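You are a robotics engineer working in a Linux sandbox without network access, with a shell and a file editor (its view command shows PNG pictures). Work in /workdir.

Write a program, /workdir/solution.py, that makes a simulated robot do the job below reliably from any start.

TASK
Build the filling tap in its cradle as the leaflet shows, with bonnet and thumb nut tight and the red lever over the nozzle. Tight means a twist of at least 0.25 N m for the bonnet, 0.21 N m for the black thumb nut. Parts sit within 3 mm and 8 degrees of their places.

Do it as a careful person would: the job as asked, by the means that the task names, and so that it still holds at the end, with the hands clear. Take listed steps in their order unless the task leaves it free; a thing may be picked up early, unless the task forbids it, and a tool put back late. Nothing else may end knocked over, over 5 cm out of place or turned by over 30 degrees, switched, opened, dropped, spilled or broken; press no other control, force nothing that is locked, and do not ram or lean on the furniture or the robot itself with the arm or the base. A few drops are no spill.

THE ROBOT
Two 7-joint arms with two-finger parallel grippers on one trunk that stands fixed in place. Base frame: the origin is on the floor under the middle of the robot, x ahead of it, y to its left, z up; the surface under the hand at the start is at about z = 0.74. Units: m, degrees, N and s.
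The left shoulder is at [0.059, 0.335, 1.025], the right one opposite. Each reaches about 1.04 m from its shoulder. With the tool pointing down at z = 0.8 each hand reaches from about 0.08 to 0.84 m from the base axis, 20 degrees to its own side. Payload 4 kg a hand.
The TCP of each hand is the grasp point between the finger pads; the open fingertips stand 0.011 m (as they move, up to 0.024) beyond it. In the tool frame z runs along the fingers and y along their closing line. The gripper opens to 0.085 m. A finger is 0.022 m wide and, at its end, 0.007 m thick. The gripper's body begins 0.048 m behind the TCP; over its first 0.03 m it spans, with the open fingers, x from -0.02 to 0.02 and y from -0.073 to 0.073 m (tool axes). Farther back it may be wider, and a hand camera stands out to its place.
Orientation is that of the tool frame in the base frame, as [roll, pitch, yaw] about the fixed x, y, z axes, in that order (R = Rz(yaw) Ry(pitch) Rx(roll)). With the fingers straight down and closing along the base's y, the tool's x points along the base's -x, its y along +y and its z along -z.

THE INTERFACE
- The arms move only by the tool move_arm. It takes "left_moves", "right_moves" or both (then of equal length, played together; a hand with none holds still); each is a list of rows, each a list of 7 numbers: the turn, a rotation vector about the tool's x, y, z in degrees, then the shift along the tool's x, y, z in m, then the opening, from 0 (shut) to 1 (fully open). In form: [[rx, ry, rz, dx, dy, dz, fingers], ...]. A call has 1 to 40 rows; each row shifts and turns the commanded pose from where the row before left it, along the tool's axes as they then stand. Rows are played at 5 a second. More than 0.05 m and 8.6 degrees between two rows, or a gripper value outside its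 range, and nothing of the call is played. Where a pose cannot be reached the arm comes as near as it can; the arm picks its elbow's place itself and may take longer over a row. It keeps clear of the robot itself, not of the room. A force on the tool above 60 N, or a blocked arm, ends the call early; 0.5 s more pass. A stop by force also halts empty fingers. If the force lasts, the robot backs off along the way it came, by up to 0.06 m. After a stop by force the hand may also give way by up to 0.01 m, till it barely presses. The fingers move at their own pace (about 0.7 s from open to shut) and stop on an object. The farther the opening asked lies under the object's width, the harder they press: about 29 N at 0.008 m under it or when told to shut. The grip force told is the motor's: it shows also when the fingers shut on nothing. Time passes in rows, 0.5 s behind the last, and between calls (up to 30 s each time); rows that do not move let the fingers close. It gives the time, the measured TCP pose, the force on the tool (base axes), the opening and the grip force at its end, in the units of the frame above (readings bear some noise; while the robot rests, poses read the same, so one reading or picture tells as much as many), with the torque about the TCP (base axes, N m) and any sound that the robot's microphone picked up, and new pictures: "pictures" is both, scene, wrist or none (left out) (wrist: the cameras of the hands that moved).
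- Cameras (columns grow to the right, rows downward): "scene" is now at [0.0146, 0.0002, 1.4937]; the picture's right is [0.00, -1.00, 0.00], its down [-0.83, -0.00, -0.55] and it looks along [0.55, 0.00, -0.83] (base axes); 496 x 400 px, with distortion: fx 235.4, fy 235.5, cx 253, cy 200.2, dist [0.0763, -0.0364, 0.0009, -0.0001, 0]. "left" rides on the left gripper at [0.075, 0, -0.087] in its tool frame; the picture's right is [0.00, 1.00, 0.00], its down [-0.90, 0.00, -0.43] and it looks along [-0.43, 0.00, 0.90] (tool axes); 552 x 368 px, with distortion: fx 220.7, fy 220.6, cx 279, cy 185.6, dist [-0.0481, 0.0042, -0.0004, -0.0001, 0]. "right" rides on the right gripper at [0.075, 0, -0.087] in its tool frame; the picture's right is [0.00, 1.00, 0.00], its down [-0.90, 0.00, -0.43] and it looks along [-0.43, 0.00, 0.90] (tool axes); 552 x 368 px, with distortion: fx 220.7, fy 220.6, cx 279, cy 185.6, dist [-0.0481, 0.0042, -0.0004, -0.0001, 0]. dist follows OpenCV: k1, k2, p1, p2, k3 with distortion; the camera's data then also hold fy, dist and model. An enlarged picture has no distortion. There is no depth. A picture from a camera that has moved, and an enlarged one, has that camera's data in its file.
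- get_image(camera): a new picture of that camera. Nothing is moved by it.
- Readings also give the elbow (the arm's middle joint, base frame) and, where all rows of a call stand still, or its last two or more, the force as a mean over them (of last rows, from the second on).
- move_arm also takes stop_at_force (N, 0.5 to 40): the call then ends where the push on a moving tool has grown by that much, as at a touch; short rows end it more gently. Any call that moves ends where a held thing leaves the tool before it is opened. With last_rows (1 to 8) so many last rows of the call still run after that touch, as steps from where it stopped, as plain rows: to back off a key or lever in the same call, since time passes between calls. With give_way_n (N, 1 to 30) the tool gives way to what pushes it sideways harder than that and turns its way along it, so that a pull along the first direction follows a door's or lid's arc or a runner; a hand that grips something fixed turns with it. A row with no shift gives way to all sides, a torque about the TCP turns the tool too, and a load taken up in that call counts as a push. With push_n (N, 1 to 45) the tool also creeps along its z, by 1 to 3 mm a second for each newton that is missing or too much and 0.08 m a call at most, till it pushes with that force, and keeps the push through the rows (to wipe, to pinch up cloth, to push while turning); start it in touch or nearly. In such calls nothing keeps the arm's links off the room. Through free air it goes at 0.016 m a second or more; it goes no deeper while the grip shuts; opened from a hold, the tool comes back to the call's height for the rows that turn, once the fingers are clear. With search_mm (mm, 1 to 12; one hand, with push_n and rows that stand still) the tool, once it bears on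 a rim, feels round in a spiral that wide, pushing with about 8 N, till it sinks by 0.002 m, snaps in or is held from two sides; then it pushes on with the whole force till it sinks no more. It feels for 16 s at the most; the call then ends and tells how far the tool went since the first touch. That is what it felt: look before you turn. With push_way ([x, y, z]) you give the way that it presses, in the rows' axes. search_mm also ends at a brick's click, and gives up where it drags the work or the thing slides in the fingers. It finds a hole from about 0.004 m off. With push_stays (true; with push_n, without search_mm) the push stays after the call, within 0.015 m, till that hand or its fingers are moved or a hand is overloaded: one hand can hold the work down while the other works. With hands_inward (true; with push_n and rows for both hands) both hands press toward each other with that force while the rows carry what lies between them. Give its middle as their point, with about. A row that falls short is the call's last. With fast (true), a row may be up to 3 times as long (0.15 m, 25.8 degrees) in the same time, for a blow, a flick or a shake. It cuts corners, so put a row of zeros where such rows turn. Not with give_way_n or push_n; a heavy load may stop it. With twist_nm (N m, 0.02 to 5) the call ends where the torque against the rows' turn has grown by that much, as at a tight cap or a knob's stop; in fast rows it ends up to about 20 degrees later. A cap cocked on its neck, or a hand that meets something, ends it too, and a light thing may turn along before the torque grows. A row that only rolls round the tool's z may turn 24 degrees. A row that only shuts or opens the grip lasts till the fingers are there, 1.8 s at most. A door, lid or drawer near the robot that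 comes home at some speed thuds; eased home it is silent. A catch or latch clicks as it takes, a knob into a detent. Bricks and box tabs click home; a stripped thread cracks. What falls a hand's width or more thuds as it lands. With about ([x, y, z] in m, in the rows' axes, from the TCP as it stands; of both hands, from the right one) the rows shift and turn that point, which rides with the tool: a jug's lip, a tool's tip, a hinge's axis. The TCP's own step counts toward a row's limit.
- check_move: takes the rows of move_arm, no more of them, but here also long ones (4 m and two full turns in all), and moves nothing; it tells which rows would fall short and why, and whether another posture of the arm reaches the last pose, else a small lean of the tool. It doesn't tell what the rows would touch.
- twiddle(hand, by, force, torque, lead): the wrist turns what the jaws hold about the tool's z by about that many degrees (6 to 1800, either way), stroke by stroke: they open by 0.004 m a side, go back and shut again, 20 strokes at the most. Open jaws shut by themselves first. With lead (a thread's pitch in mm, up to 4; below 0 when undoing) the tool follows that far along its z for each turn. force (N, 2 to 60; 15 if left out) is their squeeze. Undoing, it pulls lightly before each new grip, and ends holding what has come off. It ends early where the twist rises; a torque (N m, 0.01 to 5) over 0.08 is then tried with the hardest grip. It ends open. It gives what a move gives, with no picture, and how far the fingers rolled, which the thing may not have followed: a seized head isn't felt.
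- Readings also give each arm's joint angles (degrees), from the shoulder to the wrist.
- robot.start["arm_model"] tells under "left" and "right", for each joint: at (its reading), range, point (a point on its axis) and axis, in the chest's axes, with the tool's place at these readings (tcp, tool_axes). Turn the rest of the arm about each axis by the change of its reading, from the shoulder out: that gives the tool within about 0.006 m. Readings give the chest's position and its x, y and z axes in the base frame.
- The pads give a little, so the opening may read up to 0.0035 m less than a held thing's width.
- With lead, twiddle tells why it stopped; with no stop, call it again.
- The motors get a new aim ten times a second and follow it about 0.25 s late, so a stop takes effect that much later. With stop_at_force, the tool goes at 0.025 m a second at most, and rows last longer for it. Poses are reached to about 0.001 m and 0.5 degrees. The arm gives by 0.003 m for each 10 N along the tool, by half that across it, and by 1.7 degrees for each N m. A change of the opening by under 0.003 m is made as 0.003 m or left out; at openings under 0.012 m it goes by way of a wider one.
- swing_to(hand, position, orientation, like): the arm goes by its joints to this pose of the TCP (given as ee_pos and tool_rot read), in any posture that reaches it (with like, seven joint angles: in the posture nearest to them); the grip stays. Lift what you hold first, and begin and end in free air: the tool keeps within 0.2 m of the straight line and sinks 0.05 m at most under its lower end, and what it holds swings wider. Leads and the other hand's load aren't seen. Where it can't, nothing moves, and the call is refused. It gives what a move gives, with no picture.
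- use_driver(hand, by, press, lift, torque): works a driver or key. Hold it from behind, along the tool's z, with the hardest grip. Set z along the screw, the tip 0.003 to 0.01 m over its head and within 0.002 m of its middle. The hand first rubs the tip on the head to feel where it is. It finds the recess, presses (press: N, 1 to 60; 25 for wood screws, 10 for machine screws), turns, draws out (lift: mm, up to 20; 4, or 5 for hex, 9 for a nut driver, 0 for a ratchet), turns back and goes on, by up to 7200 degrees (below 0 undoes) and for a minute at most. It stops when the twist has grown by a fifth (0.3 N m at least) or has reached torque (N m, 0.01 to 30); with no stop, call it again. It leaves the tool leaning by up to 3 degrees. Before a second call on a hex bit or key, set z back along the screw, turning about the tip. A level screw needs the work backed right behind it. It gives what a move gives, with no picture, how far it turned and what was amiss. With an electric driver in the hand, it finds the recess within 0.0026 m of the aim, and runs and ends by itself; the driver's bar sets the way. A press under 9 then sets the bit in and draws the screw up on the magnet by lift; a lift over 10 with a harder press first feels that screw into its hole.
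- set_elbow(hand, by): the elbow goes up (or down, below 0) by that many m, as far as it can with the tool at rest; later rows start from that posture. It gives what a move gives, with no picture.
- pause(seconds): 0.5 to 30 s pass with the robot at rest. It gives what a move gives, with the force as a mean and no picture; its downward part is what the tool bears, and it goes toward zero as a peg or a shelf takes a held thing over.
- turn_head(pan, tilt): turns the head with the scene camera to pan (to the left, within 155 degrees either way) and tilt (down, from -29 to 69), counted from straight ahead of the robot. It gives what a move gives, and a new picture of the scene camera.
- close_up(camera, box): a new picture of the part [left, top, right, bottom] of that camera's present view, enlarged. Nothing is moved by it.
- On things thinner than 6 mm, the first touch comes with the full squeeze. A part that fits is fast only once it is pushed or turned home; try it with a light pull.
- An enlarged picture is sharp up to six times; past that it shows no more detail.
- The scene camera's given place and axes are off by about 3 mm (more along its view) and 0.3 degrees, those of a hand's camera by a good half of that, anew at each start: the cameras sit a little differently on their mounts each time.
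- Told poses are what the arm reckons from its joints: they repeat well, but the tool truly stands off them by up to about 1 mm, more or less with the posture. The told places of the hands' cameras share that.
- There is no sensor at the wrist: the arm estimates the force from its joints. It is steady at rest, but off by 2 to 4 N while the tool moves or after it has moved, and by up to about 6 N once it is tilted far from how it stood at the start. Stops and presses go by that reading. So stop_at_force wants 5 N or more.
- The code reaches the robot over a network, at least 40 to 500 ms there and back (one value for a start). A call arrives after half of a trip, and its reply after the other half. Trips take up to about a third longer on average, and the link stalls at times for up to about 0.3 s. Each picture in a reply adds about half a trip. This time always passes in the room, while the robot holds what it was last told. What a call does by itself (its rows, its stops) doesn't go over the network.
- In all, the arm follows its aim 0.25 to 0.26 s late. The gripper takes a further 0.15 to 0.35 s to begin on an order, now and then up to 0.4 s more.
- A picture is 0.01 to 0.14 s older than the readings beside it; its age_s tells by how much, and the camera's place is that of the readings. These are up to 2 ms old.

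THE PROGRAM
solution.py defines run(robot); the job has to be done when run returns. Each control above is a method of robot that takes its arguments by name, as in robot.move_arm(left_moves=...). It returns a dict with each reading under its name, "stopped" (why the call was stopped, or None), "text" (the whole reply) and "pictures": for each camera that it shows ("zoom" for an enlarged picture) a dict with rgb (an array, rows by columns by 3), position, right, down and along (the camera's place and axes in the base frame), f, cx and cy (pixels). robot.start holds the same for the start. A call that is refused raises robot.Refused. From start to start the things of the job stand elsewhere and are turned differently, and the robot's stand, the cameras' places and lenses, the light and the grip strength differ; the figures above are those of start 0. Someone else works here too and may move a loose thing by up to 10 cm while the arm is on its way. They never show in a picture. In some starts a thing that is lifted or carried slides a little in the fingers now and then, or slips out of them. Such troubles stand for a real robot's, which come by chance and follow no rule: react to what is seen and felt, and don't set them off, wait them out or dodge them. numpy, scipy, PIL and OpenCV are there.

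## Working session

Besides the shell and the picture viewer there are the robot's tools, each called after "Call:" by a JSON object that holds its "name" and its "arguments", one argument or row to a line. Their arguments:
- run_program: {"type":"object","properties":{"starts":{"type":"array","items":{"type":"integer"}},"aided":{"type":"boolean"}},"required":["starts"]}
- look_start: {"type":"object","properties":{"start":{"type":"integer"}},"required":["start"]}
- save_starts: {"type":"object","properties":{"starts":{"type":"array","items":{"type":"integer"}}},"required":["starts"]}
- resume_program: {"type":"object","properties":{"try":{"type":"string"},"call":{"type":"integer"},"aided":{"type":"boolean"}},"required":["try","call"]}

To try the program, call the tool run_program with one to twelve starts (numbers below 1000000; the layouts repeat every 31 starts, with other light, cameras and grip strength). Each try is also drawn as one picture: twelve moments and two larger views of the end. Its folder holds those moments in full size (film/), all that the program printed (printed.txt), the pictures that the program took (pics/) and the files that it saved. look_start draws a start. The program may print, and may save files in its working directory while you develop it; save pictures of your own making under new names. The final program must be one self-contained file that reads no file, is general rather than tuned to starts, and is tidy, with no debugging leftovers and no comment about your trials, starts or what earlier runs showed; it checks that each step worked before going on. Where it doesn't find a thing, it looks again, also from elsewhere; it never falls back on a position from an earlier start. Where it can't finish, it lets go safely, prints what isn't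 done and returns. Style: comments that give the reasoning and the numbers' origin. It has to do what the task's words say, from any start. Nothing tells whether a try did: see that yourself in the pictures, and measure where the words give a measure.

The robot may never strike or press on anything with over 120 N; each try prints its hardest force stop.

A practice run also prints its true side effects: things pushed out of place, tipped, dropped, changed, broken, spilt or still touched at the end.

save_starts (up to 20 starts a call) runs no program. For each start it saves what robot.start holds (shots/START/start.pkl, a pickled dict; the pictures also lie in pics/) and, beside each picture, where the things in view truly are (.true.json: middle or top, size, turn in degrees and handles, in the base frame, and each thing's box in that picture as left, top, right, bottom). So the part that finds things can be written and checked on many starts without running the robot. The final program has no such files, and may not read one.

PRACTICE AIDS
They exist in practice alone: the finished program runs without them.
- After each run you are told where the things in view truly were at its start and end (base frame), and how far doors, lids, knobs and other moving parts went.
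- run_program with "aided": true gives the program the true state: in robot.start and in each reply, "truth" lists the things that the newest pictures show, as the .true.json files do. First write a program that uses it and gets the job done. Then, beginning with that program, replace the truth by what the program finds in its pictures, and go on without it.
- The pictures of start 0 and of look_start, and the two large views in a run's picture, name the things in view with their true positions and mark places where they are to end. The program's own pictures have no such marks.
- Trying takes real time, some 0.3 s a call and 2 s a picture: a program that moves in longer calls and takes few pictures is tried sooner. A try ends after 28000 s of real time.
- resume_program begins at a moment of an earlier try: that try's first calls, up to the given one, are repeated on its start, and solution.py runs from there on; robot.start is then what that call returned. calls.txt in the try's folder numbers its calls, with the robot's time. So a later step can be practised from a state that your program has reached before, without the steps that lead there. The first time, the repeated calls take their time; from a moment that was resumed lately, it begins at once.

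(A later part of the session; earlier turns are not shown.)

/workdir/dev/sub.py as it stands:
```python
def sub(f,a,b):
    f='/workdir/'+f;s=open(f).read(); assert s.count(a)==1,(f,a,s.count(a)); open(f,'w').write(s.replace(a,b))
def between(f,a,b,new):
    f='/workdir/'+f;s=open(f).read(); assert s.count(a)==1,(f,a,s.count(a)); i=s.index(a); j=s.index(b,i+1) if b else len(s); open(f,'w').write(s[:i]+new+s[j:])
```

Call:
{"name": "run_program", "arguments": {
  "starts": [31,33,34,37,38,40],
  "aided": true
}}

```text
start 31: the program ran to its end; ended at 325 s after 133 calls; force stops 0; side effects: tap ball is still touched; picture: runs/027_start31/film.png
truly, at the start (base frame, m): seat ring middle [0.567, 0.175, 0.766], turned -90.0 degrees; seat ring middle [0.567, 0.12, 0.766], turned -90.0 degrees; ball stem middle [0.524, -0.024, 0.8], turned -154.0 degrees; bonnet gasket middle [0.736, 0.155, 0.76], turned -90.0 degrees; stem packing middle [0.513, 0.053, 0.755], turned 12.0 degrees; gland collar middle [0.623, 0.099, 0.753], turned -84.0 degrees; lever washer middle [0.561, -0.075, 0.759], turned -90.0 degrees; red lever middle [0.561, -0.193, 0.762], turned -90.0 degrees; bonnet middle [0.679, -0.244, 0.762], turned -115.0 degrees; black thumb nut middle [0.736, -0.079, 0.756], turned 124.0 degrees; valve casting middle [0.661, -0.051, 0.796], turned -90.0 degrees; green work board middle [0.651, -0.05, 0.761], turned -90.0 degrees
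truly, at the end (base frame, m): seat ring middle [0.662, -0.051, 0.776], turned -90.0 degrees; seat ring middle [0.661, -0.018, 0.777], turned -89.0 degrees; ball stem middle [0.663, -0.035, 0.826], turned -179.0 degrees; bonnet gasket middle [0.736, 0.155, 0.76], turned -90.0 degrees; stem packing middle [0.513, 0.053, 0.755], turned 12.0 degrees; gland collar middle [0.623, 0.099, 0.753], turned -84.0 degrees; lever washer middle [0.561, -0.075, 0.759], turned -90.0 degrees; red lever middle [0.561, -0.193, 0.762], turned -90.0 degrees; bonnet middle [0.679, -0.244, 0.762], turned -115.0 degrees; black thumb nut middle [0.736, -0.079, 0.756], turned 124.0 degrees; valve casting middle [0.662, -0.051, 0.796], turned -90.0 degrees; green work board middle [0.651, -0.05, 0.761], turned -90.0 degrees; tap leaflet middle [0.922, -0.078, 0.873], turned -93.0 degrees
The blue seat ring: the right arm stopped in row 4 (right hand): the held thing left the tool; the commanded pose is now the measured one.
The ball stem: it does not go in.
calls 133 sim 325.0 real 764 built 2

start 33: the program ran to its end; ended at 262 s after 119 calls; force stops 0; side effects: tap gasket is still touched; picture: runs/027_start33/film.png
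truly, at the start (base frame, m): seat ring middle [0.617, 0.275, 0.766], turned -90.0 degrees; seat ring middle [0.617, 0.22, 0.766], turned -90.0 degrees; ball stem middle [0.664, 0.216, 0.8], turned -4.0 degrees; bonnet gasket middle [0.786, 0.255, 0.76], turned -90.0 degrees; stem packing middle [0.567, 0.072, 0.755], turned -63.0 degrees; gland collar middle [0.564, 0.131, 0.753], turned -131.0 degrees; lever washer middle [0.611, 0.025, 0.759], turned -90.0 degrees; red lever middle [0.611, -0.093, 0.762], turned -90.0 degrees; bonnet middle [0.807, -0.072, 0.762], turned -3.0 degrees; black thumb nut middle [0.693, -0.085, 0.756], turned -78.0 degrees; valve casting middle [0.711, 0.049, 0.796], turned -90.0 degrees; green work board middle [0.701, 0.05, 0.761], turned -90.0 degrees
truly, at the end (base frame, m): seat ring middle [0.712, 0.048, 0.777], turned -90.0 degrees; seat ring middle [0.711, 0.082, 0.777], turned -89.0 degrees; ball stem middle [0.712, 0.065, 0.805], turned 90.0 degrees; bonnet gasket middle [0.778, 0.261, 0.76], turned -107.0 degrees; stem packing middle [0.567, 0.072, 0.755], turned -63.0 degrees; gland collar middle [0.564, 0.131, 0.753], turned -131.0 degrees; lever washer middle [0.611, 0.025, 0.759], turned -90.0 degrees; red lever middle [0.611, -0.093, 0.762], turned -90.0 degrees; bonnet middle [0.807, -0.072, 0.762], turned -3.0 degrees; black thumb nut middle [0.693, -0.085, 0.756], turned -78.0 degrees; valve casting middle [0.711, 0.049, 0.796], turned -90.0 degrees; green work board middle [0.701, 0.05, 0.761], turned -90.0 degrees; tap leaflet middle [0.969, -0.016, 0.873], turned -92.0 degrees; blue water sample middle [0.496, -0.695, 0.754], turned -178.0 degrees
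The red gasket: the fingers closed to 0 mm, not to 8 mm.
The red gasket: the fingers closed to 0 mm, not to 8 mm.
The red gasket: the fingers closed to 0 mm, not to 8 mm.
The red gasket: the fingers closed to 0 mm, not to 8 mm.
The red gasket: the fingers closed to 0 mm, not to 8 mm.
ent call last):
  File "solution.py", line 1372, in run
    if STATE is None: _run(R)
                      ~~~~^^^
  File "solution.py", line 1256, in run
    Job(robot).work()
    ~~~~~~~~~~~~~~~^^
  File "solution.py", line 1249, in work
    self.build(part)
    ~~~~~~~~~~^^^^^^
  File "solution.py", line 1352, in g
    try: r=fn(*a,**k)
           ~~^^^^^^^^
  File "solution.py", line 1241, in build
    raise Trouble(f"the {part.name} is not in")
<run_path>.Trouble: the red gasket is not in

calls 119 sim 261.9 real 358 built 3

start 34: the program ran to its end; ended at 302 s after 128 calls; force stops 0; side effects: tap ball is still touched; picture: runs/027_start34/film.png
truly, at the start (base frame, m): seat ring middle [0.567, 0.275, 0.766], turned -90.0 degrees; seat ring middle [0.567, 0.22, 0.766], turned -90.0 degrees; ball stem middle [0.595, 0.318, 0.8], turned -112.0 degrees; bonnet gasket middle [0.736, 0.255, 0.76], turned -90.0 degrees; stem packing middle [0.558, 0.178, 0.755], turned 41.0 degrees; gland collar middle [0.519, 0.103, 0.753], turned -89.0 degrees; lever washer middle [0.561, 0.025, 0.759], turned -90.0 degrees; red lever middle [0.561, -0.093, 0.762], turned -90.0 degrees; bonnet middle [0.763, -0.028, 0.762], turned -23.0 degrees; valve casting middle [0.661, 0.049, 0.796], turned -90.0 degrees; green work board middle [0.651, 0.05, 0.761], turned -90.0 degrees
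truly, at the end (base frame, m): seat ring middle [0.66, 0.047, 0.777], turned -90.0 degrees; seat ring middle [0.662, 0.08, 0.777], turned -90.0 degrees; ball stem middle [0.662, 0.062, 0.806], turned -88.0 degrees; bonnet gasket middle [0.736, 0.255, 0.76], turned -90.0 degrees; stem packing middle [0.558, 0.178, 0.755], turned 41.0 degrees; gland collar middle [0.519, 0.103, 0.753], turned -89.0 degrees; lever washer middle [0.561, 0.025, 0.759], turned -90.0 degrees; red lever middle [0.561, -0.093, 0.762], turned -90.0 degrees; bonnet middle [0.763, -0.028, 0.762], turned -23.0 degrees; valve casting middle [0.661, 0.048, 0.796], turned -90.0 degrees; green work board middle [0.651, 0.05, 0.761], turned -90.0 degrees; tap leaflet middle [0.926, 0.028, 0.873], turned -89.0 degrees; blue water sample middle [0.447, -0.695, 0.754], turned -178.0 degrees
The blue seat ring: the left arm stopped in row 6 (left hand): the held thing left the tool; the commanded pose is now the measured one.
The ball stem: it does not go in.
calls 128 sim 301.6 real 636 built 2

start 37: the program ran to its end; ended at 295 s after 126 calls; force stops 0; side effects: none; picture: runs/027_start37/film.png
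truly, at the start (base frame, m): seat ring middle [0.567, 0.275, 0.766], turned -90.0 degrees; seat ring middle [0.567, 0.22, 0.766], turned -90.0 degrees; ball stem middle [0.646, 0.265, 0.8], turned -90.0 degrees; bonnet gasket middle [0.736, 0.255, 0.76], turned -90.0 degrees; stem packing middle [0.515, -0.04, 0.755], turned -60.0 degrees; gland collar middle [0.597, 0.062, 0.753], turned -70.0 degrees; lever washer middle [0.561, 0.025, 0.759], turned -90.0 degrees; red lever middle [0.561, -0.093, 0.762], turned -90.0 degrees; bonnet middle [0.759, -0.029, 0.762], turned 74.0 degrees; black thumb nut middle [0.741, -0.135, 0.756], turned -128.0 degrees; valve casting middle [0.661, 0.049, 0.796], turned -90.0 degrees
truly, at the end (base frame, m): seat ring middle [0.662, 0.046, 0.777], turned -90.0 degrees; seat ring middle [0.661, 0.08, 0.777], turned -90.0 degrees; ball stem middle [0.662, 0.063, 0.805], turned -90.0 degrees; bonnet gasket middle [0.72, 0.259, 0.76], turned -109.0 degrees; stem packing middle [0.515, -0.04, 0.755], turned -60.0 degrees; gland collar middle [0.597, 0.062, 0.753], turned -70.0 degrees; lever washer middle [0.561, 0.025, 0.759], turned -90.0 degrees; red lever middle [0.561, -0.093, 0.762], turned -90.0 degrees; bonnet middle [0.759, -0.029, 0.762], turned 74.0 degrees; black thumb nut middle [0.741, -0.135, 0.756], turned -128.0 degrees; valve casting middle [0.662, 0.047, 0.796], turned -90.0 degrees; green work board middle [0.651, 0.05, 0.761], turned -90.0 degrees; tap leaflet middle [0.918, 0.019, 0.873], turned -91.0 degrees; blue water sample middle [0.446, -0.695, 0.754], turned -178.0 degrees
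The red gasket: the fingers closed to 0 mm, not to 8 mm.
The red gasket: the fingers closed to 0 mm, not to 8 mm.
The red gasket: the fingers closed to 0 mm, not to 8 mm.
The red gasket: the fingers closed to 0 mm, not to 8 mm.
The red gasket: the fingers closed to 0 mm, not to 8 mm.
ent call last):
  File "solution.py", line 1372, in run
    if STATE is None: _run(R)
                      ~~~~^^^
  File "solution.py", line 1256, in run
    Job(robot).work()
    ~~~~~~~~~~~~~~~^^
  File "solution.py", line 1249, in work
    self.build(part)
    ~~~~~~~~~~^^^^^^
  File "solution.py", line 1352, in g
    try: r=fn(*a,**k)
           ~~^^^^^^^^
  File "solution.py", line 1241, in build
    raise Trouble(f"the {part.name} is not in")
<run_path>.Trouble: the red gasket is not in

calls 126 sim 295.3 real 436 built 3

start 38: the program ran to its end; ended at 555 s after 262 calls; force stops 0; side effects: tap bonnet is still touched; picture: runs/027_start38/film.png
truly, at the start (base frame, m): seat ring middle [0.617, 0.175, 0.766], turned -90.0 degrees; seat ring middle [0.617, 0.12, 0.766], turned -90.0 degrees; ball stem middle [0.616, -0.003, 0.8], turned -21.0 degrees; bonnet gasket middle [0.786, 0.155, 0.76], turned -90.0 degrees; stem packing middle [0.77, 0.211, 0.755], turned -25.0 degrees; gland collar middle [0.563, -0.028, 0.753], turned 132.0 degrees; lever washer middle [0.611, -0.075, 0.759], turned -90.0 degrees; red lever middle [0.611, -0.193, 0.762], turned -90.0 degrees; bonnet middle [0.733, -0.211, 0.762], turned 15.0 degrees; black thumb nut middle [0.821, -0.137, 0.756], turned -118.0 degrees; valve casting middle [0.711, -0.051, 0.796], turned -90.0 degrees; green work board middle [0.701, -0.05, 0.761], turned -90.0 degrees
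truly, at the end (base frame, m): seat ring middle [0.711, -0.052, 0.777], turned -90.0 degrees; seat ring middle [0.711, -0.018, 0.777], turned -90.0 degrees; ball stem middle [0.711, -0.035, 0.805], turned -90.0 degrees; bonnet gasket middle [0.711, -0.035, 0.798], turned -113.0 degrees; stem packing middle [0.77, 0.211, 0.755], turned -25.0 degrees; gland collar middle [0.563, -0.028, 0.753], turned 132.0 degrees; lever washer middle [0.611, -0.075, 0.759], turned -90.0 degrees; red lever middle [0.611, -0.193, 0.762], turned -90.0 degrees; bonnet middle [0.711, -0.035, 0.813], turned 104.0 degrees; black thumb nut middle [0.821, -0.137, 0.756], turned -118.0 degrees; valve casting middle [0.711, -0.051, 0.796], turned -90.0 degrees; green work board middle [0.701, -0.05, 0.761], turned -90.0 degrees; tap leaflet middle [0.972, -0.065, 0.873], turned -88.0 degrees
The bonnet: it does not get tight.
The bonnet: it does not get tight.
The bonnet: the fingers closed to 48 mm, not to 44 mm.
The bonnet: the fingers closed to 48 mm, not to 44 mm.
The bonnet: it does not get tight.
 recent call last):
  File "solution.py", line 1372, in run
    if STATE is None: _run(R)
                      ~~~~^^^
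  File "solution.py", line 1256, in run
    Job(robot).work()
    ~~~~~~~~~~~~~~~^^
  File "solution.py", line 1249, in work
    self.build(part)
    ~~~~~~~~~~^^^^^^
  File "solution.py", line 1352, in g
    try: r=fn(*a,**k)
           ~~^^^^^^^^
  File "solution.py", line 1241, in build
    raise Trouble(f"the {part.name} is not in")
<run_path>.Trouble: the bonnet is not in

calls 262 sim 555.3 real 1165 built 5

start 40: the program ran to its end; ended at 20 s after 8 calls; force stops 0; side effects: none; picture: runs/027_start40/film.png
truly, at the start (base frame, m): seat ring middle [0.517, 0.175, 0.766], turned -90.0 degrees; seat ring middle [0.517, 0.12, 0.766], turned -90.0 degrees; ball stem middle [0.572, 0.199, 0.8], turned -54.0 degrees; bonnet gasket middle [0.686, 0.155, 0.76], turned -90.0 degrees; stem packing middle [0.469, 0.08, 0.755], turned -175.0 degrees; gland collar middle [0.477, -0.005, 0.753], turned -164.0 degrees; lever washer middle [0.511, -0.075, 0.759], turned -90.0 degrees; red lever middle [0.511, -0.193, 0.762], turned -90.0 degrees; bonnet middle [0.711, -0.129, 0.762], turned 36.0 degrees; black thumb nut middle [0.608, -0.187, 0.756], turned -78.0 degrees; valve casting middle [0.611, -0.051, 0.796], turned -90.0 degrees; green work board middle [0.601, -0.05, 0.761], turned -90.0 degrees
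truly, at the end (base frame, m): seat ring middle [0.517, 0.175, 0.766], turned -90.0 degrees; seat ring middle [0.517, 0.12, 0.766], turned -90.0 degrees; ball stem middle [0.572, 0.199, 0.8], turned -54.0 degrees; bonnet gasket middle [0.686, 0.155, 0.76], turned -90.0 degrees; stem packing middle [0.469, 0.08, 0.755], turned -175.0 degrees; gland collar middle [0.477, -0.005, 0.753], turned -164.0 degrees; lever washer middle [0.511, -0.075, 0.759], turned -90.0 degrees; red lever middle [0.511, -0.193, 0.762], turned -90.0 degrees; bonnet middle [0.711, -0.129, 0.762], turned 36.0 degrees; black thumb nut middle [0.608, -0.187, 0.756], turned -78.0 degrees
The blue seat ring: no hand can get at it.
The blue seat ring: no hand can get at it.
The blue seat ring: no hand can get at it.
The blue seat ring: no hand can get at it.
The blue seat ring: no hand can get at it.
call last):
  File "solution.py", line 1372, in run
    if STATE is None: _run(R)
                      ~~~~^^^
  File "solution.py", line 1256, in run
    Job(robot).work()
    ~~~~~~~~~~~~~~~^^
  File "solution.py", line 1249, in work
    self.build(part)
    ~~~~~~~~~~^^^^^^
  File "solution.py", line 1352, in g
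    try: r=fn(*a,**k)
           ~~^^^^^^^^
  File "solution.py", line 1241, in build
    raise Trouble(f"the {part.name} is not in")
<run_path>.Trouble: the blue seat ring is not in

calls 8 sim 17.4 real 59 built 0
```

```bash
cd /workdir && cat > dev/lg.sh <<'E'
#!/bin/bash
# lg.sh run_dir from_call to_call [width]
awk -v a=$2 -v b=$3 '$1+0>=a && $1+0<=b && $2 ~ /^[0-9.]+$/' /workdir/runs/$1/dev_log.txt | sed -E "s/^ *([0-9]+) +[0-9.]+ +[0-9]+ +/\1 /; s/ +/ /g; s/\. move_arm //; s/\{\} //; s/\{'stop_at_force': 10.0\}/feel/; s/ spread \([^)]*\)//; s/ pics \[[^]]*\]//; s/ J \[[^]]*\]//; s/\((left|right) hand\): //; s/\[ /[/g; s/ \]/]/g" | cut -c1-${4:-170}
E
chmod +x dev/lg.sh
grep -n "build \[" runs/027_start31/dev_log.txt | cut -c1-80; dev/lg.sh 027_start31 84 100 | grep -v "> "; echo; grep "build \[" runs/027_start34/dev_log.txt | cut -c1-80;  dev/lg.sh 027_start34 86 108 | grep -v "fit#.*ball stem 0.[0-3]"
```

```text
9:   8   17.0    67  > build [blue seat ring]
67:  36   90.9   143  > build [blue seat ring]
159:  84  186.9   335  > build [ball stem]
84 fit#35 blue seat ring 0.34 [17.09 2.37 30.75 -1.77 0.92 1.11]
84 fit#36 blue seat ring 0.47 [17.92 0.04 39.72 -0.12 -0.18 4.49]
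84 < look_at_tap (array([18.41, -0.83, 37.97, 0.32, -0.18, 4.49]), 0.4725242116380799)
84 TRUE seat ring0 [17.5 0. 27.] yaw 0.0 tilt 39 z [4. 49.] cast -90.0
84 TRUE seat ring1 [-15.5 0. 27.] yaw 0.0 tilt 26 z [5. 48.] cast -90.0
84 TRUE ball stem [-10.5 -138. 50.] yaw -64.0 tilt 0 z [0. 101.] cast -90.0
84 < plan [right, [[-11.15 -137.41 105.44 118.16 0. 180.], [0. 0. 110.44 180. 0. 180.]]]
85 l 16 tcp [-453.68 -323.55 277.93] h 105.4 lean 0.2 gap 14.0 F [-0.7 0.8 0.1] Mz 0.09 
86 r 16 tcp [3.65 -133.41 143.38] h -166.3 lean 0.1 gap 16.0 F [0.9 0. -0.2] Mz -0.08 
88 r 11 tcp [-3.53 -150.42 143.98] h 118.2 lean 0.2 gap 16.0 F [1.2 1. -0.1] Mz -0.05 
89 fit#37 ball stem 0.46 [-11.45 -136.72 20.2 113.65 0. 0.]
89 fit#38 ball stem 0.45 [-11.46 -136.71 20.2 135.05 0. 0.]
89 fit#39 ball stem 0.45 [-11.45 -136.7 20.2 163.01 0. 0.]
89 fit#40 ball stem 0.44 [-11.46 -136.7 20.2 -171.38 0. 0.]
89 fit#41 ball stem 0.47 [-11.46 -136.71 20.2 -155.32 0. 0.]
89 fit#42 ball stem 0.45 [-11.46 -136.71 20.2 -136.88 0. 0.]
89 fit#43 ball stem 0.43 [-11.46 -136.71 20.2 -111.62 0. 0.]
89 fit#44 ball stem 0.45 [-11.46 -136.71 20.2 -82.5 0. 0.]
89 fit#45 ball stem 0.45 [-11.47 -136.7 20.2 -158.75 0. 0.]
89 fit#46 ball stem 0.49 [-11.46 -136.82 21.71 -153.94 -0.01 0.16]
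90 fit#47 yellow packing 0.66 [-88.93 -148.07 0. 0. 0. 0.]
90 fit#48 red lever 0.66 [102.57 -100.74 8. -0.28 0. 0.]
90 fit#49 washer 0.80 [39.86 -100.51 8. 0. 0. 0.]
90 TRUE ball stem [-10.5 -138. 50.] yaw -64.0 tilt 0 z [0. 101.] cast -90.0
90 TRUE stem packing [-87.5 -149. 5.] yaw 102.0 tilt 0 z [0. 10.] cast -90.0
90 < plan [right, [[-11.47 -136.7 105.44 111.25 0. 180.], [0. 0. 110.44 90. 0. 180.]]]
91 r 2 tcp [-10.65 -136.93 143.58] h 111.5 lean 0.0 gap 16.0 F [0.4 1. -0.3] Mz -0.02 
92 r 9 feel tcp [-11.25 -136.53 105.78] h 111.5 lean 0.0 gap 16.0 F [0. 1.1 -0.8] Mz 0.09 
93 r 2 tcp [-11.15 -136.53 105.88] h 111.5 lean 0.0 gap 8.0 F [0.1 1.1 -0.7] Mz 0.09 
93 < fetch [right, [-37.73 -660.55 -726.32 -90.26 0. 0.]]
94 r 14 tcp [-0.27 -24.92 226.48] h 90.0 lean 0.1 gap 8.0 F [1.7 -0.5 -1.8] Mz -0.15 
95 fit#50 ball stem 0.44 [-0.58 -26.65 140.8 179.64 0.1 -0.1]
95 fit#51 ball stem 0.52 [-0.38 -27.43 141.1 177.82 0.4 0.57]
96 fit#52 CASTING 0.63 [0.11 0.52 0. -0.32 0. 0.]
96 < sight [[0.59 2.18 167. 91.49 -0.68 -179.72], [0.59 2.18 110.6 91.49 -0.68 -179.72]]
96 held [-2.66 -0.11 85.38 -88.18 -0.31 -179.33]
96 TRUE ball stem [0.5 -27. 171.] yaw -91.0 tilt 0 z [121. 222.] cast -90.0
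96 TRUE stem packing [-87.5 -149. 5.] yaw 102.0 tilt 0 z [0. 10.] cast -90.0
97 r 2 tcp [0.81 2.08 225.68] h 91.9 lean 0.6 gap 8.0 F [0.7 -0.8 -2.1] Mz -0.01 
98 r 13 feel tcp [0.41 1.78 167.48] h 91.9 lean 0.6 gap 8.0 F [1.3 1.6 -0.7] Mz 0.15 
99 r 13 feel tcp [0.3 2.78 133.18] h 91.9 lean 0.8 gap 8.0 F [0.8 1. 1.1] Mz -0.04 STOP row 11 F changed by as much as was asked; the commanded pose now 
100 r 6 feel tcp [-0.1 2.98 132.68] h 91.9 lean 0.7 gap 8.0 F [0.8 0.9 1.2] Mz 0.03 STOP row 4 F changed by as much as was asked; the commanded pose now l 

  23   62.9   104  > build [blue seat ring]
  53  116.7   173  > build [blue seat ring]
  72  154.3   226  > build [ball stem]
86 l 13 feel tcp [0.5 -3.59 112.68] h 89.5 lean 0.6 gap 7.6 F [-1.5 0.8 2.6] Mz -0.10 
87 l 2 tcp [0.4 -3.79 112.78] h 89.5 lean 0.5 gap 7.6 F [-1.4 0.6 -0.8] Mz -0.10 
88 l 12 {'push_n': 10} tcp [0.31 -2.89 112.48] h 89.5 lean 1.0 gap 7.6 F [-1.5 2. 9.1] Mz -0.01 
89 l 2 feel tcp [0.81 -2.5 112.58] h 89.5 lean 0.9 gap 7.6 F [-1.6 1.7 9.5] Mz 0.00 
90 l 2 tcp [0.71 -2.5 112.48] h 89.5 lean 0.8 gap 7.6 F [-0.9 1.3 6.9] Mz 0.01 
91 l 12 {'push_n': 10} tcp [0.81 -2.6 112.58] h 89.5 lean 0.9 gap 7.6 F [-2.1 0.4 8.1] Mz 0.03 
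92 l 2 feel tcp [0.71 -2.6 112.48] h 89.5 lean 0.9 gap 7.6 F [-2.7 0.6 10.7] Mz 0.02 
93 l 2 tcp [0.71 -2.6 112.48] h 89.5 lean 0.9 gap 7.6 F [-2.3 0.4 9.5] Mz 0.02 
94 l 3 {'push_n': 10, 'search_mm': 3} tcp [2.71 -1.7 112.78] h 89.0 lean 1.2 gap 7.6 F [0. 2.4 5.3] Mz -0.04 
95 l 2 feel tcp [2.21 -1.7 112.78] h 90.2 lean 0.6 gap 7.6 F [0.5 3.2 8.6] Mz 0.06 
96 l 2 tcp [2.21 -1.7 112.78] h 90.3 lean 0.5 gap 7.6 F [1.1 2.6 6.] Mz 0.03 
96 > sight 
97 l 11 tcp [0.91 -29. 219.78] h 90.2 lean 0.2 gap 7.6 F [-0.4 1.4 -1.8] Mz 0.05 
98 fit#50 ball stem 0.59 [1.24 -26.68 134.24 -179.35 0.45 0.78]
98 fit#51 ball stem 0.67 [0.99 -26.7 133.96 -179.37 0.03 0.64]
99 fit#52 CASTING 0.73 [0.6 -0.22 0. 0.13 0. 0.]
99 < sight [[0.55 -3.47 167.39 89.7 -0.54 179.84], [0.55 -3.47 110.99 89.7 -0.54 179.84]]
99 held [2.44 -0.21 85.82 -90.43 0.16 -179.46]
99 TRUE ball stem [1.5 -26. 162.] yaw 1.0 tilt 0 z [112. 213.] cast -90.0
99 TRUE stem packing [-112.5 -103. 5.] yaw 131.0 tilt 0 z [0. 10.] cast -90.0
100 l 4 tcp [0.81 -3.2 225.78] h 89.2 lean 0.6 gap 7.6 F [-2.4 0.7 -1.5] Mz 0.05 
101 l 13 feel tcp [1. -3.8 167.28] h 89.7 lean 0.5 gap 7.6 F [-0.8 1.1 -0.2] Mz 0.02 
102 l 13 feel tcp [1. -3.6 112.78] h 89.7 lean 0.5 gap 7.6 F [-0.5 1.3 3.3] Mz 0.03 
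103 l 2 tcp [1. -3.9 112.88] h 89.7 lean 0.5 gap 7.6 F [-0.4 0.7 -0.2] Mz 0.04 
104 l 12 {'push_n': 10} tcp [1.31 -2.4 112.88] h 89.7 lean 1.0 gap 7.6 F [-1.8 1.1 7.5] Mz 0.08 
105 l 2 feel tcp [1.41 -1.8 112.98] h 89.7 lean 0.6 gap 7.6 F [-2.3 1.5 9.8] Mz 0.06 
106 l 2 tcp [1.31 -2.1 112.98] h 89.7 lean 0.8 gap 7.6 F [-1.3 1. 6.7] Mz 0.05 
107 l 12 {'push_n': 10} tcp [1.21 -1.9 112.98] h 89.5 lean 0.7 gap 7.6 F [-1.3 1.2 8.2] Mz 0.00 
108 l 2 feel tcp [1.21 -1.9 112.98] h 89.5 lean 0.7 gap 7.6 F [-2. 1.5 10.9] Mz 0.00 
```

```bash
cd /workdir && ls && wc -l src/* && cat src/1_head.py src/2_seeing.py
```

```text
dev
lay.py
mk.sh
pics
runs
shots
solution.py
src
start0
  117 src/1_head.py
  257 src/2_seeing.py
  191 src/3_parts.py
  197 src/4_arm.py
  494 src/5_job.py
 1256 total
"""Builds the filling tap in its cradle, in the leaflet's order.

Lengths are in mm and angles in degrees. A pose is a 4 x 4 matrix in the robot's base frame.
The "site" is the frame of the work board: its origin lies on the board's top under the middle
of the casting's bowl, x runs along the nozzle, y toward the leaflet and z up. The sizes of the
parts and fixtures were measured in enlarged pictures; where they stand is found anew each time.
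"""
from dataclasses import dataclass

import cv2
import numpy as np
from numpy.linalg import inv, norm
from scipy.spatial.transform import Rotation


class Trouble(Exception):
    """A step did not work out; the text says what was seen or felt."""


# ---------------------------------------------------------------------------- geometry

def pose(x=0., y=0., z=0., yaw=0., pitch=0., roll=0.):
    """The pose with this shift and the turn Rz(yaw) Ry(pitch) Rx(roll); arrays give many poses."""
    values = np.stack(np.broadcast_arrays(x, y, z, yaw, pitch, roll), -1).astype(float)
    flat = values.reshape(-1, 6)
    result = np.tile(np.eye(4), (len(flat), 1, 1))
    result[:, :3, :3] = Rotation.from_euler("ZYX", flat[:, 3:], degrees=True).as_matrix()
    result[:, :3, 3] = flat[:, :3]
    return result.reshape(values.shape[:-1] + (4, 4))


def carry(poses, points):
    """Points given in a pose's own frame, in the frame outside it."""
    return points @ np.swapaxes(poses[..., :3, :3], -1, -2) + poses[..., None, :3, 3]


def raised(poses, by):
    return pose(z=by) @ poses


def turned(start, vector):
    """The pose turned about its own origin by a rotation vector in the outer frame."""
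    result = start.copy()
    result[:3, :3] = Rotation.from_rotvec(vector, degrees=True).as_matrix() @ start[:3, :3]
    return result


def difference(start, end):
    """The rotation vector and the shift that lead from one pose to another, in the first's axes."""
    step = inv(start) @ end
    return Rotation.from_matrix(step[:3, :3]).as_rotvec(degrees=True), step[:3, 3]


def wrap(angle, period=360.):
    return (angle + period / 2) % period - period / 2


def bearing(vector):
    return np.degrees(np.arctan2(vector[..., 1], vector[..., 0]))


def yaw_of(poses):
    return bearing(poses[..., :3, 0])


def tilt_of(poses):
    return np.degrees(np.arccos(np.clip(poses[..., 2, 2], -1, 1)))


def unit(vectors):
    return vectors / np.maximum(norm(vectors, axis=-1, keepdims=True), 1e-9)


def grid(*axes):
    """Every combination of the values, one per row."""
    return np.stack(np.meshgrid(*axes, indexing="ij"), -1).reshape(-1, len(axes))


def span(low, high, step):
    """Even steps of at most this size from low to high, both included."""
    return np.linspace(low, high, int(np.ceil((high - low) / step)) + 1)


# Solids are functions that give the distance of points from them, below 0 inside. They tell both
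# what hides an edge from a camera and what a hand would run into.

def block(xs, ys, zs, yaw=0.):
    low, high = np.sort([xs, ys, zs]).T
    axes = pose(yaw=yaw)[:3, :3]
    return lambda points: (abs(points @ axes - (low + high) / 2) - (high - low) / 2).max(-1)


def tube(radius, bottom, top, bore=-np.inf, at=(0., 0.)):
    def distance(points):
        out = norm(points[..., :2] - at, axis=-1)
        return np.maximum(np.maximum(out - radius, bore - out),
                          np.maximum(points[..., 2] - top, bottom - points[..., 2]))
    return distance


def union(solids):
    return lambda points: np.min([solid(points) for solid in solids], axis=0)


def bounded(solid, middle, radius):
    """The same solid, quicker: far from the circle that it stands in, that circle will do."""
    def distance(points):
        result = norm(points[..., :2] - middle, axis=-1) - radius
        near = result < 15
        result[near] = solid(points[near])
        return result
    return distance


def placed(solid, where):
    back = inv(where)
    return lambda points: solid(points @ back[:3, :3].T + back[:3, 3])


# ---------------------------------------------------------------------------- seeing
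#
# Everything is found the same way: the edges of its known shape are drawn into the picture for
# many trial poses, and the pose whose edges lie best on the picture's edges wins. Edges hold up
# under any light, also on polished metal; colour only helps to tell the parts apart.

def circle(radius, z, where=np.eye(4)):
    """Points of a sharp edge, each with the edge's direction."""
    angles = span(0, 2 * np.pi, min(1.5 / radius, .25))[1:]
    out = np.c_[np.cos(angles), np.sin(angles), 0 * angles]
    return np.c_[carry(where, radius * out + [0, 0, z]), np.cross([0, 0, 1], out) @ where[:3, :3].T]


def stroke(*corners, step=1.5):
    """The same for straight edges from corner to corner."""
    pieces = []
    for start, end in zip(np.array(corners[:-1], float), np.array(corners[1:], float)):
        points = start + span(0, 1, step / norm(end - start))[1:-1, None] * (end - start)
        pieces.append(np.c_[points, np.tile(unit(end - start), (len(points), 1))])
    return np.vstack(pieces)


def rectangle(xs, ys, z, step=1.5):
    return stroke(*[(xs[i], ys[j], z) for i, j in ((0, 0), (1, 0), (1, 1), (0, 1), (0, 0))], step=step)


def barrel(radius, bottom, top):
    """Points of a round face, each with its normal. Those seen at a graze form its outline."""
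    angles, heights = grid(np.radians(np.arange(0, 360, 5)), span(bottom, top, 2)).T
    out = np.c_[np.cos(angles), np.sin(angles), 0 * angles]
    return np.c_[radius * out + np.outer(heights, [0, 0, 1]), out]


def sphere(radius, count=1500):
    heights, angles = np.linspace(-1, 1, count), np.arange(count) * np.pi * (3 - np.sqrt(5))
    out = np.c_[np.sqrt(1 - heights[:, None] ** 2) * np.c_[np.cos(angles), np.sin(angles)], heights]
    return np.c_[radius * out, out]


class Shape:
    """What a thing looks like: sharp edges, round faces, its body, and spots of its colour."""

    def __init__(self, edges, faces=(), solids=(), colour=None, spots=()):
        self.edges = np.vstack(edges)
        self.faces = np.vstack([np.empty((0, 6)), *faces])
        self.solid = union(solids)
        self.colour = colour
        self.spots = np.vstack([np.empty((0, 3)), *[spot[:, :3] for spot in spots]])
        self.points = np.vstack([self.edges, self.faces[::5]])[:, :3]
        self.radius = norm(self.points, axis=1).max()


# Ranges of hue (degrees), saturation and brightness, wide enough for a colour cast and for glare.
COLOURS = {"green": ((85, 185), (.2, 1), (.05, 1)),
           "blue": ((195, 240), (.45, 1), (.12, 1)),
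           "yellow": ((36, 72), (.45, 1), (.15, 1)),
           "brown": ((8, 40), (.45, 1), (.12, 1)),
           "red": ((-25, 20), (.3, 1), (.15, 1)),
           "black": ((0, 360), (0, .4), (0, .5)),
           "steel": ((0, 360), (0, .4), (.12, 1))}


def camera_pose(picture):
    """A picture's camera as a pose: x to the right, y down and z along the view."""
    result = np.eye(4)
    axes = np.array([picture["right"], picture["down"], picture["along"]]).T
    result[:3, :3] = Rotation.from_matrix(axes).as_matrix()
    result[:3, 3] = 1000 * np.array(picture["position"])
    return result


def close_up(robot, name, lens, camera, points, margin):
    """Enlarges the part of a camera's view that holds these points, and a margin in mm round them.
    Enlarged pictures have no distortion."""
    local = carry(inv(camera), np.reshape(points, (-1, 3)))
    pixels = lens["f"] * local[:, :2] / local[:, 2:] + [lens["cx"], lens["cy"]]
    size = np.array(lens["rgb"].shape[1::-1])
    needed = np.ptp(pixels, axis=0) + 2 * margin * lens["f"] / local[:, 2].mean()
    half = size / 2 * np.clip((needed / size).max(), 1 / 6, 1)      # sharp up to 6 times
    middle = np.clip((pixels.min(0) + pixels.max(0)) / 2, half, size - half)
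    box = np.rint(np.r_[middle - half, middle + half]).astype(int).tolist()
    return robot.close_up(camera=name, box=box)["pictures"]["zoom"]


class View:
    """An enlarged picture with its camera, and the solids that may stand in front of things."""

    def __init__(self, picture, error=0., screens=()):
        camera = camera_pose(picture)
        self.axes, self.eye = camera[:3, :3], camera[:3, 3] + error
        self.f, self.middle = picture["f"], np.array([picture["cx"], picture["cy"]])
        self.rgb = picture["rgb"].astype(np.float32)
        self.size = np.array(self.rgb.shape[1::-1])
        self.screens = list(screens)
        self.maps = {}

    def pixels(self, points):
        local = (points - self.eye) @ self.axes
        return local[..., :2] / local[..., 2:] * self.f + self.middle

    def on_level(self, pixels, z):
        """The points at height z that these pixels show."""
        rays = np.c_[(pixels - self.middle) / self.f, np.ones(len(pixels))] @ self.axes.T
        return self.eye + rays * ((z - self.eye[2]) / rays[:, 2])[:, None]

    def pixel_size(self, point):
        return (point - self.eye) @ self.axes[:, 2] / self.f

    def mask(self, colour):
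        if colour not in self.maps:
            hue, saturation, value = cv2.split(cv2.cvtColor(
                cv2.GaussianBlur(self.rgb, (0, 0), 1) / 255, cv2.COLOR_RGB2HSV))
            hues, saturations, values = COLOURS[colour]
            inside = (((hue - hues[0]) % 360 <= hues[1] - hues[0])
                      & (saturations[0] <= saturation) & (saturation <= saturations[1])
                      & (values[0] <= value) & (value <= values[1]))
            if colour != "green":
                inside &= self.mask("green") == 0
            self.maps[colour] = inside.astype(np.float32)
        return self.maps[colour]

    def edge_map(self, blur):
        """Each pixel's edge as a vector at twice its angle, so that light-to-dark and
        dark-to-light count alike. Its length is near 1 on any edge that stands out of the grain."""
        if blur not in self.maps:
            image = cv2.GaussianBlur(np.log(self.rgb + 20), (0, 0), blur)
            field = ((cv2.Sobel(image, -1, 1, 0) + 1j * cv2.Sobel(image, -1, 0, 1)) ** 2).sum(-1)
            strength = np.sqrt(abs(field)).astype(np.float32)
            nearby = cv2.dilate(strength, np.ones((2 * int(1.5 * blur + 1) + 1,) * 2))
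            field /= strength * (nearby + 2.5 * np.median(strength)) + 1e-9
            self.maps[blur] = np.dstack([field.real, field.imag]).astype(np.float32)
        return self.maps[blur]

    @staticmethod
    def sample(image, pixels):
        """The image's values at a table of pixels, 0 outside it."""
        pixels = pixels.astype(np.float32)
        return np.hstack([cv2.remap(image, pixels[:, first:first + 30000], None, cv2.INTER_LINEAR)
                          for first in range(0, pixels.shape[1], 30000)])

    @staticmethod
    def rays(points, eye):
        """Points along the first 100 mm of the lines of sight."""
        return points[:, None] + unit(eye - points)[:, None] * np.r_[.5, 1:12, 12:100:2.5][:, None]

    def unscreened(self, points):
        rays = self.rays(points, self.eye)
        return np.all([(screen(rays) > 0).all(1) for screen in self.screens] + [np.full(len(rays), True)], 0)

    def own_outline(self, shape, where):
        """The edges that the shape would show in this pose with nothing else in the way."""
        eye = carry(inv(where), self.eye[None])
        points, normals = shape.faces[:, :3], shape.faces[:, 3:]
        toward = unit(eye - points)
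        grazing = abs((toward * normals).sum(1)) < .044     # half the 5 degrees between a barrel's points
        edges = np.vstack([shape.edges, np.c_[points, unit(np.cross(normals, toward))][grazing]])
        return edges[(shape.solid(self.rays(edges[:, :3], eye)) > -.15).all(1)]

    def outline(self, shape, where):
        edges = self.own_outline(shape, where)
        return edges[self.unscreened(carry(where, edges[:, :3]))]

    def shown(self, shape, where):
        """The share of the shape's outline that lies in the picture with nothing in front of it."""
        pixels = self.pixels(carry(where, self.outline(shape, where)[:, :3]))
        return ((0 < pixels) & (pixels < self.size)).all(1).sum() / max(len(self.own_outline(shape, where)), 1)

    def agreement(self, edges, poses, blur):
        """For each pose and edge point: 1 on a like edge of the picture, about 0 elsewhere."""
        at = self.pixels(carry(poses, edges[:, :3]))
        x, y = np.moveaxis(unit(self.pixels(carry(poses, edges[:, :3] + edges[:, 3:])) - at), -1, 0)
        found = self.sample(self.edge_map(blur), at)
        return found[..., 0] * (y * y - x * x) - found[..., 1] * 2 * x * y

    def coloured(self, shape, where):
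        """The share of the shape's unscreened spots that have its colour."""
        spots = carry(where, shape.spots)
        spots = spots[self.unscreened(spots)]
        return float(self.sample(self.mask(shape.colour), self.pixels(spots)[None]).mean()) if len(spots) else 0.


def fit(views, shape, guess, spread, frame=None):
    """The best pose near a guess, and its score from 0 to 1. The spread gives how far x, y, z,
    yaw, pitch and roll may differ, in a frame that stands upright in the guess unless it is given.

    A wide draw on blurred edges picks the right hill; differential evolution then climbs it on
    ever sharper ones."""
    rng = np.random.default_rng(0)
    spread = np.array(spread, float)
    frame = pose(*guess[:3, 3]) if frame is None else frame
    rest = inv(frame) @ guess
    crowd = rng.uniform(-1, 1, (min(12 * 5 ** np.count_nonzero(spread), 3000), 6))
    crowd[0] = 0
    best = guess
    for smear in (.6, .25, 0):    # mm
        seen = [(view, view.outline(shape, best),
                 round(max(smear / view.pixel_size(best[:3, 3]), 1.) * 2) / 2) for view in views]
        seen = [entry for entry in seen if len(entry[1]) > 10]
        if not seen:
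            return guess, 0.

        def rate(trials):
            poses = frame @ pose(*(trials * spread).T) @ rest
            return np.hstack([view.agreement(edges, poses, blur) for view, edges, blur in seen]).mean(1)

        scores = rate(crowd)
        order = np.argsort(-scores)[:40]
        crowd, scores = crowd[order], scores[order]
        for _ in range(20):
            leaders = np.argsort(-scores)[rng.integers(6, size=len(crowd))]
            one, other = rng.integers(len(crowd), size=(2, len(crowd)))
            trials = np.clip(crowd + .6 * (crowd[leaders] - crowd) + .7 * (crowd[one] - crowd[other]), -1, 1)
            new = rate(trials)
            crowd[new > scores], scores[new > scores] = trials[new > scores], new[new > scores]
        winner = crowd[scores.argmax()]
        best = frame @ pose(*winner * spread) @ rest
        crowd = np.clip(winner + rng.normal(size=(200, 6)) * rng.uniform(0, .15, (200, 1)), -1, 1)
        crowd[0] = winner
    return best, float(scores.max())


def refit(views, shape, guess, likely, possible, frame=None):
    """A fit within the likely spread, unless one within the possible spread is clearly better.
    The narrow fit is the more exact, since one picture says little about depth."""
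    near, near_score = fit(views, shape, guess, likely, frame)
    far, far_score = fit(views, shape, guess, possible, frame)
    return (far, far_score) if far_score > near_score + .06 else (near, near_score)


def scan(view, shape, rests, allowed):
    """The likeliest places of a shape anywhere in a picture, best first. The rests are the ways
    it may lie, as poses at their heights; allowed tells at which points."""
    found = []
    for rest in rests:
        height = rest[2, 3]
        size = view.pixel_size(view.on_level(view.size[None] / 2, height)[0])
        blur = float(np.clip(round(2.4 / size) / 2, 1.5, 8))     # about 1.2 mm
        pixels = grid(*[np.arange(0, side, 1.5 * blur) for side in view.size])
        points = view.on_level(pixels, height)
        keep = np.flatnonzero(allowed(points, rest))
        spots = shape.spots[::len(shape.spots) // 8] @ rest[:3, :3].T
        for spot in spots[:2], spots:      # two spots weed out most places
            if len(keep):
                colour = view.sample(view.mask(shape.colour), view.pixels(points[keep] + spot[:, None]))
                keep = keep[colour.mean(0) > .4]
        tiles = (3 * pixels[keep] // view.size) @ [1, 3]     # the outline differs over the picture
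        for tile in np.unique(tiles):
            poses = np.tile(rest, ((tiles == tile).sum(), 1, 1))
            poses[:, :3, 3] = points[keep[tiles == tile]]
            edges = view.own_outline(shape, poses.mean(0))
            for count, best in (24, 100), (len(edges), 1):
                scores = view.agreement(edges[np.linspace(0, len(edges) - 1, count).astype(int)], poses, blur).mean(1)
                poses = poses[np.argsort(-scores)[:best]]
            found.append((scores.max(), poses[0]))
    return [where for score, where in sorted(found, key=lambda entry: -entry[0]) if score > .2]
```

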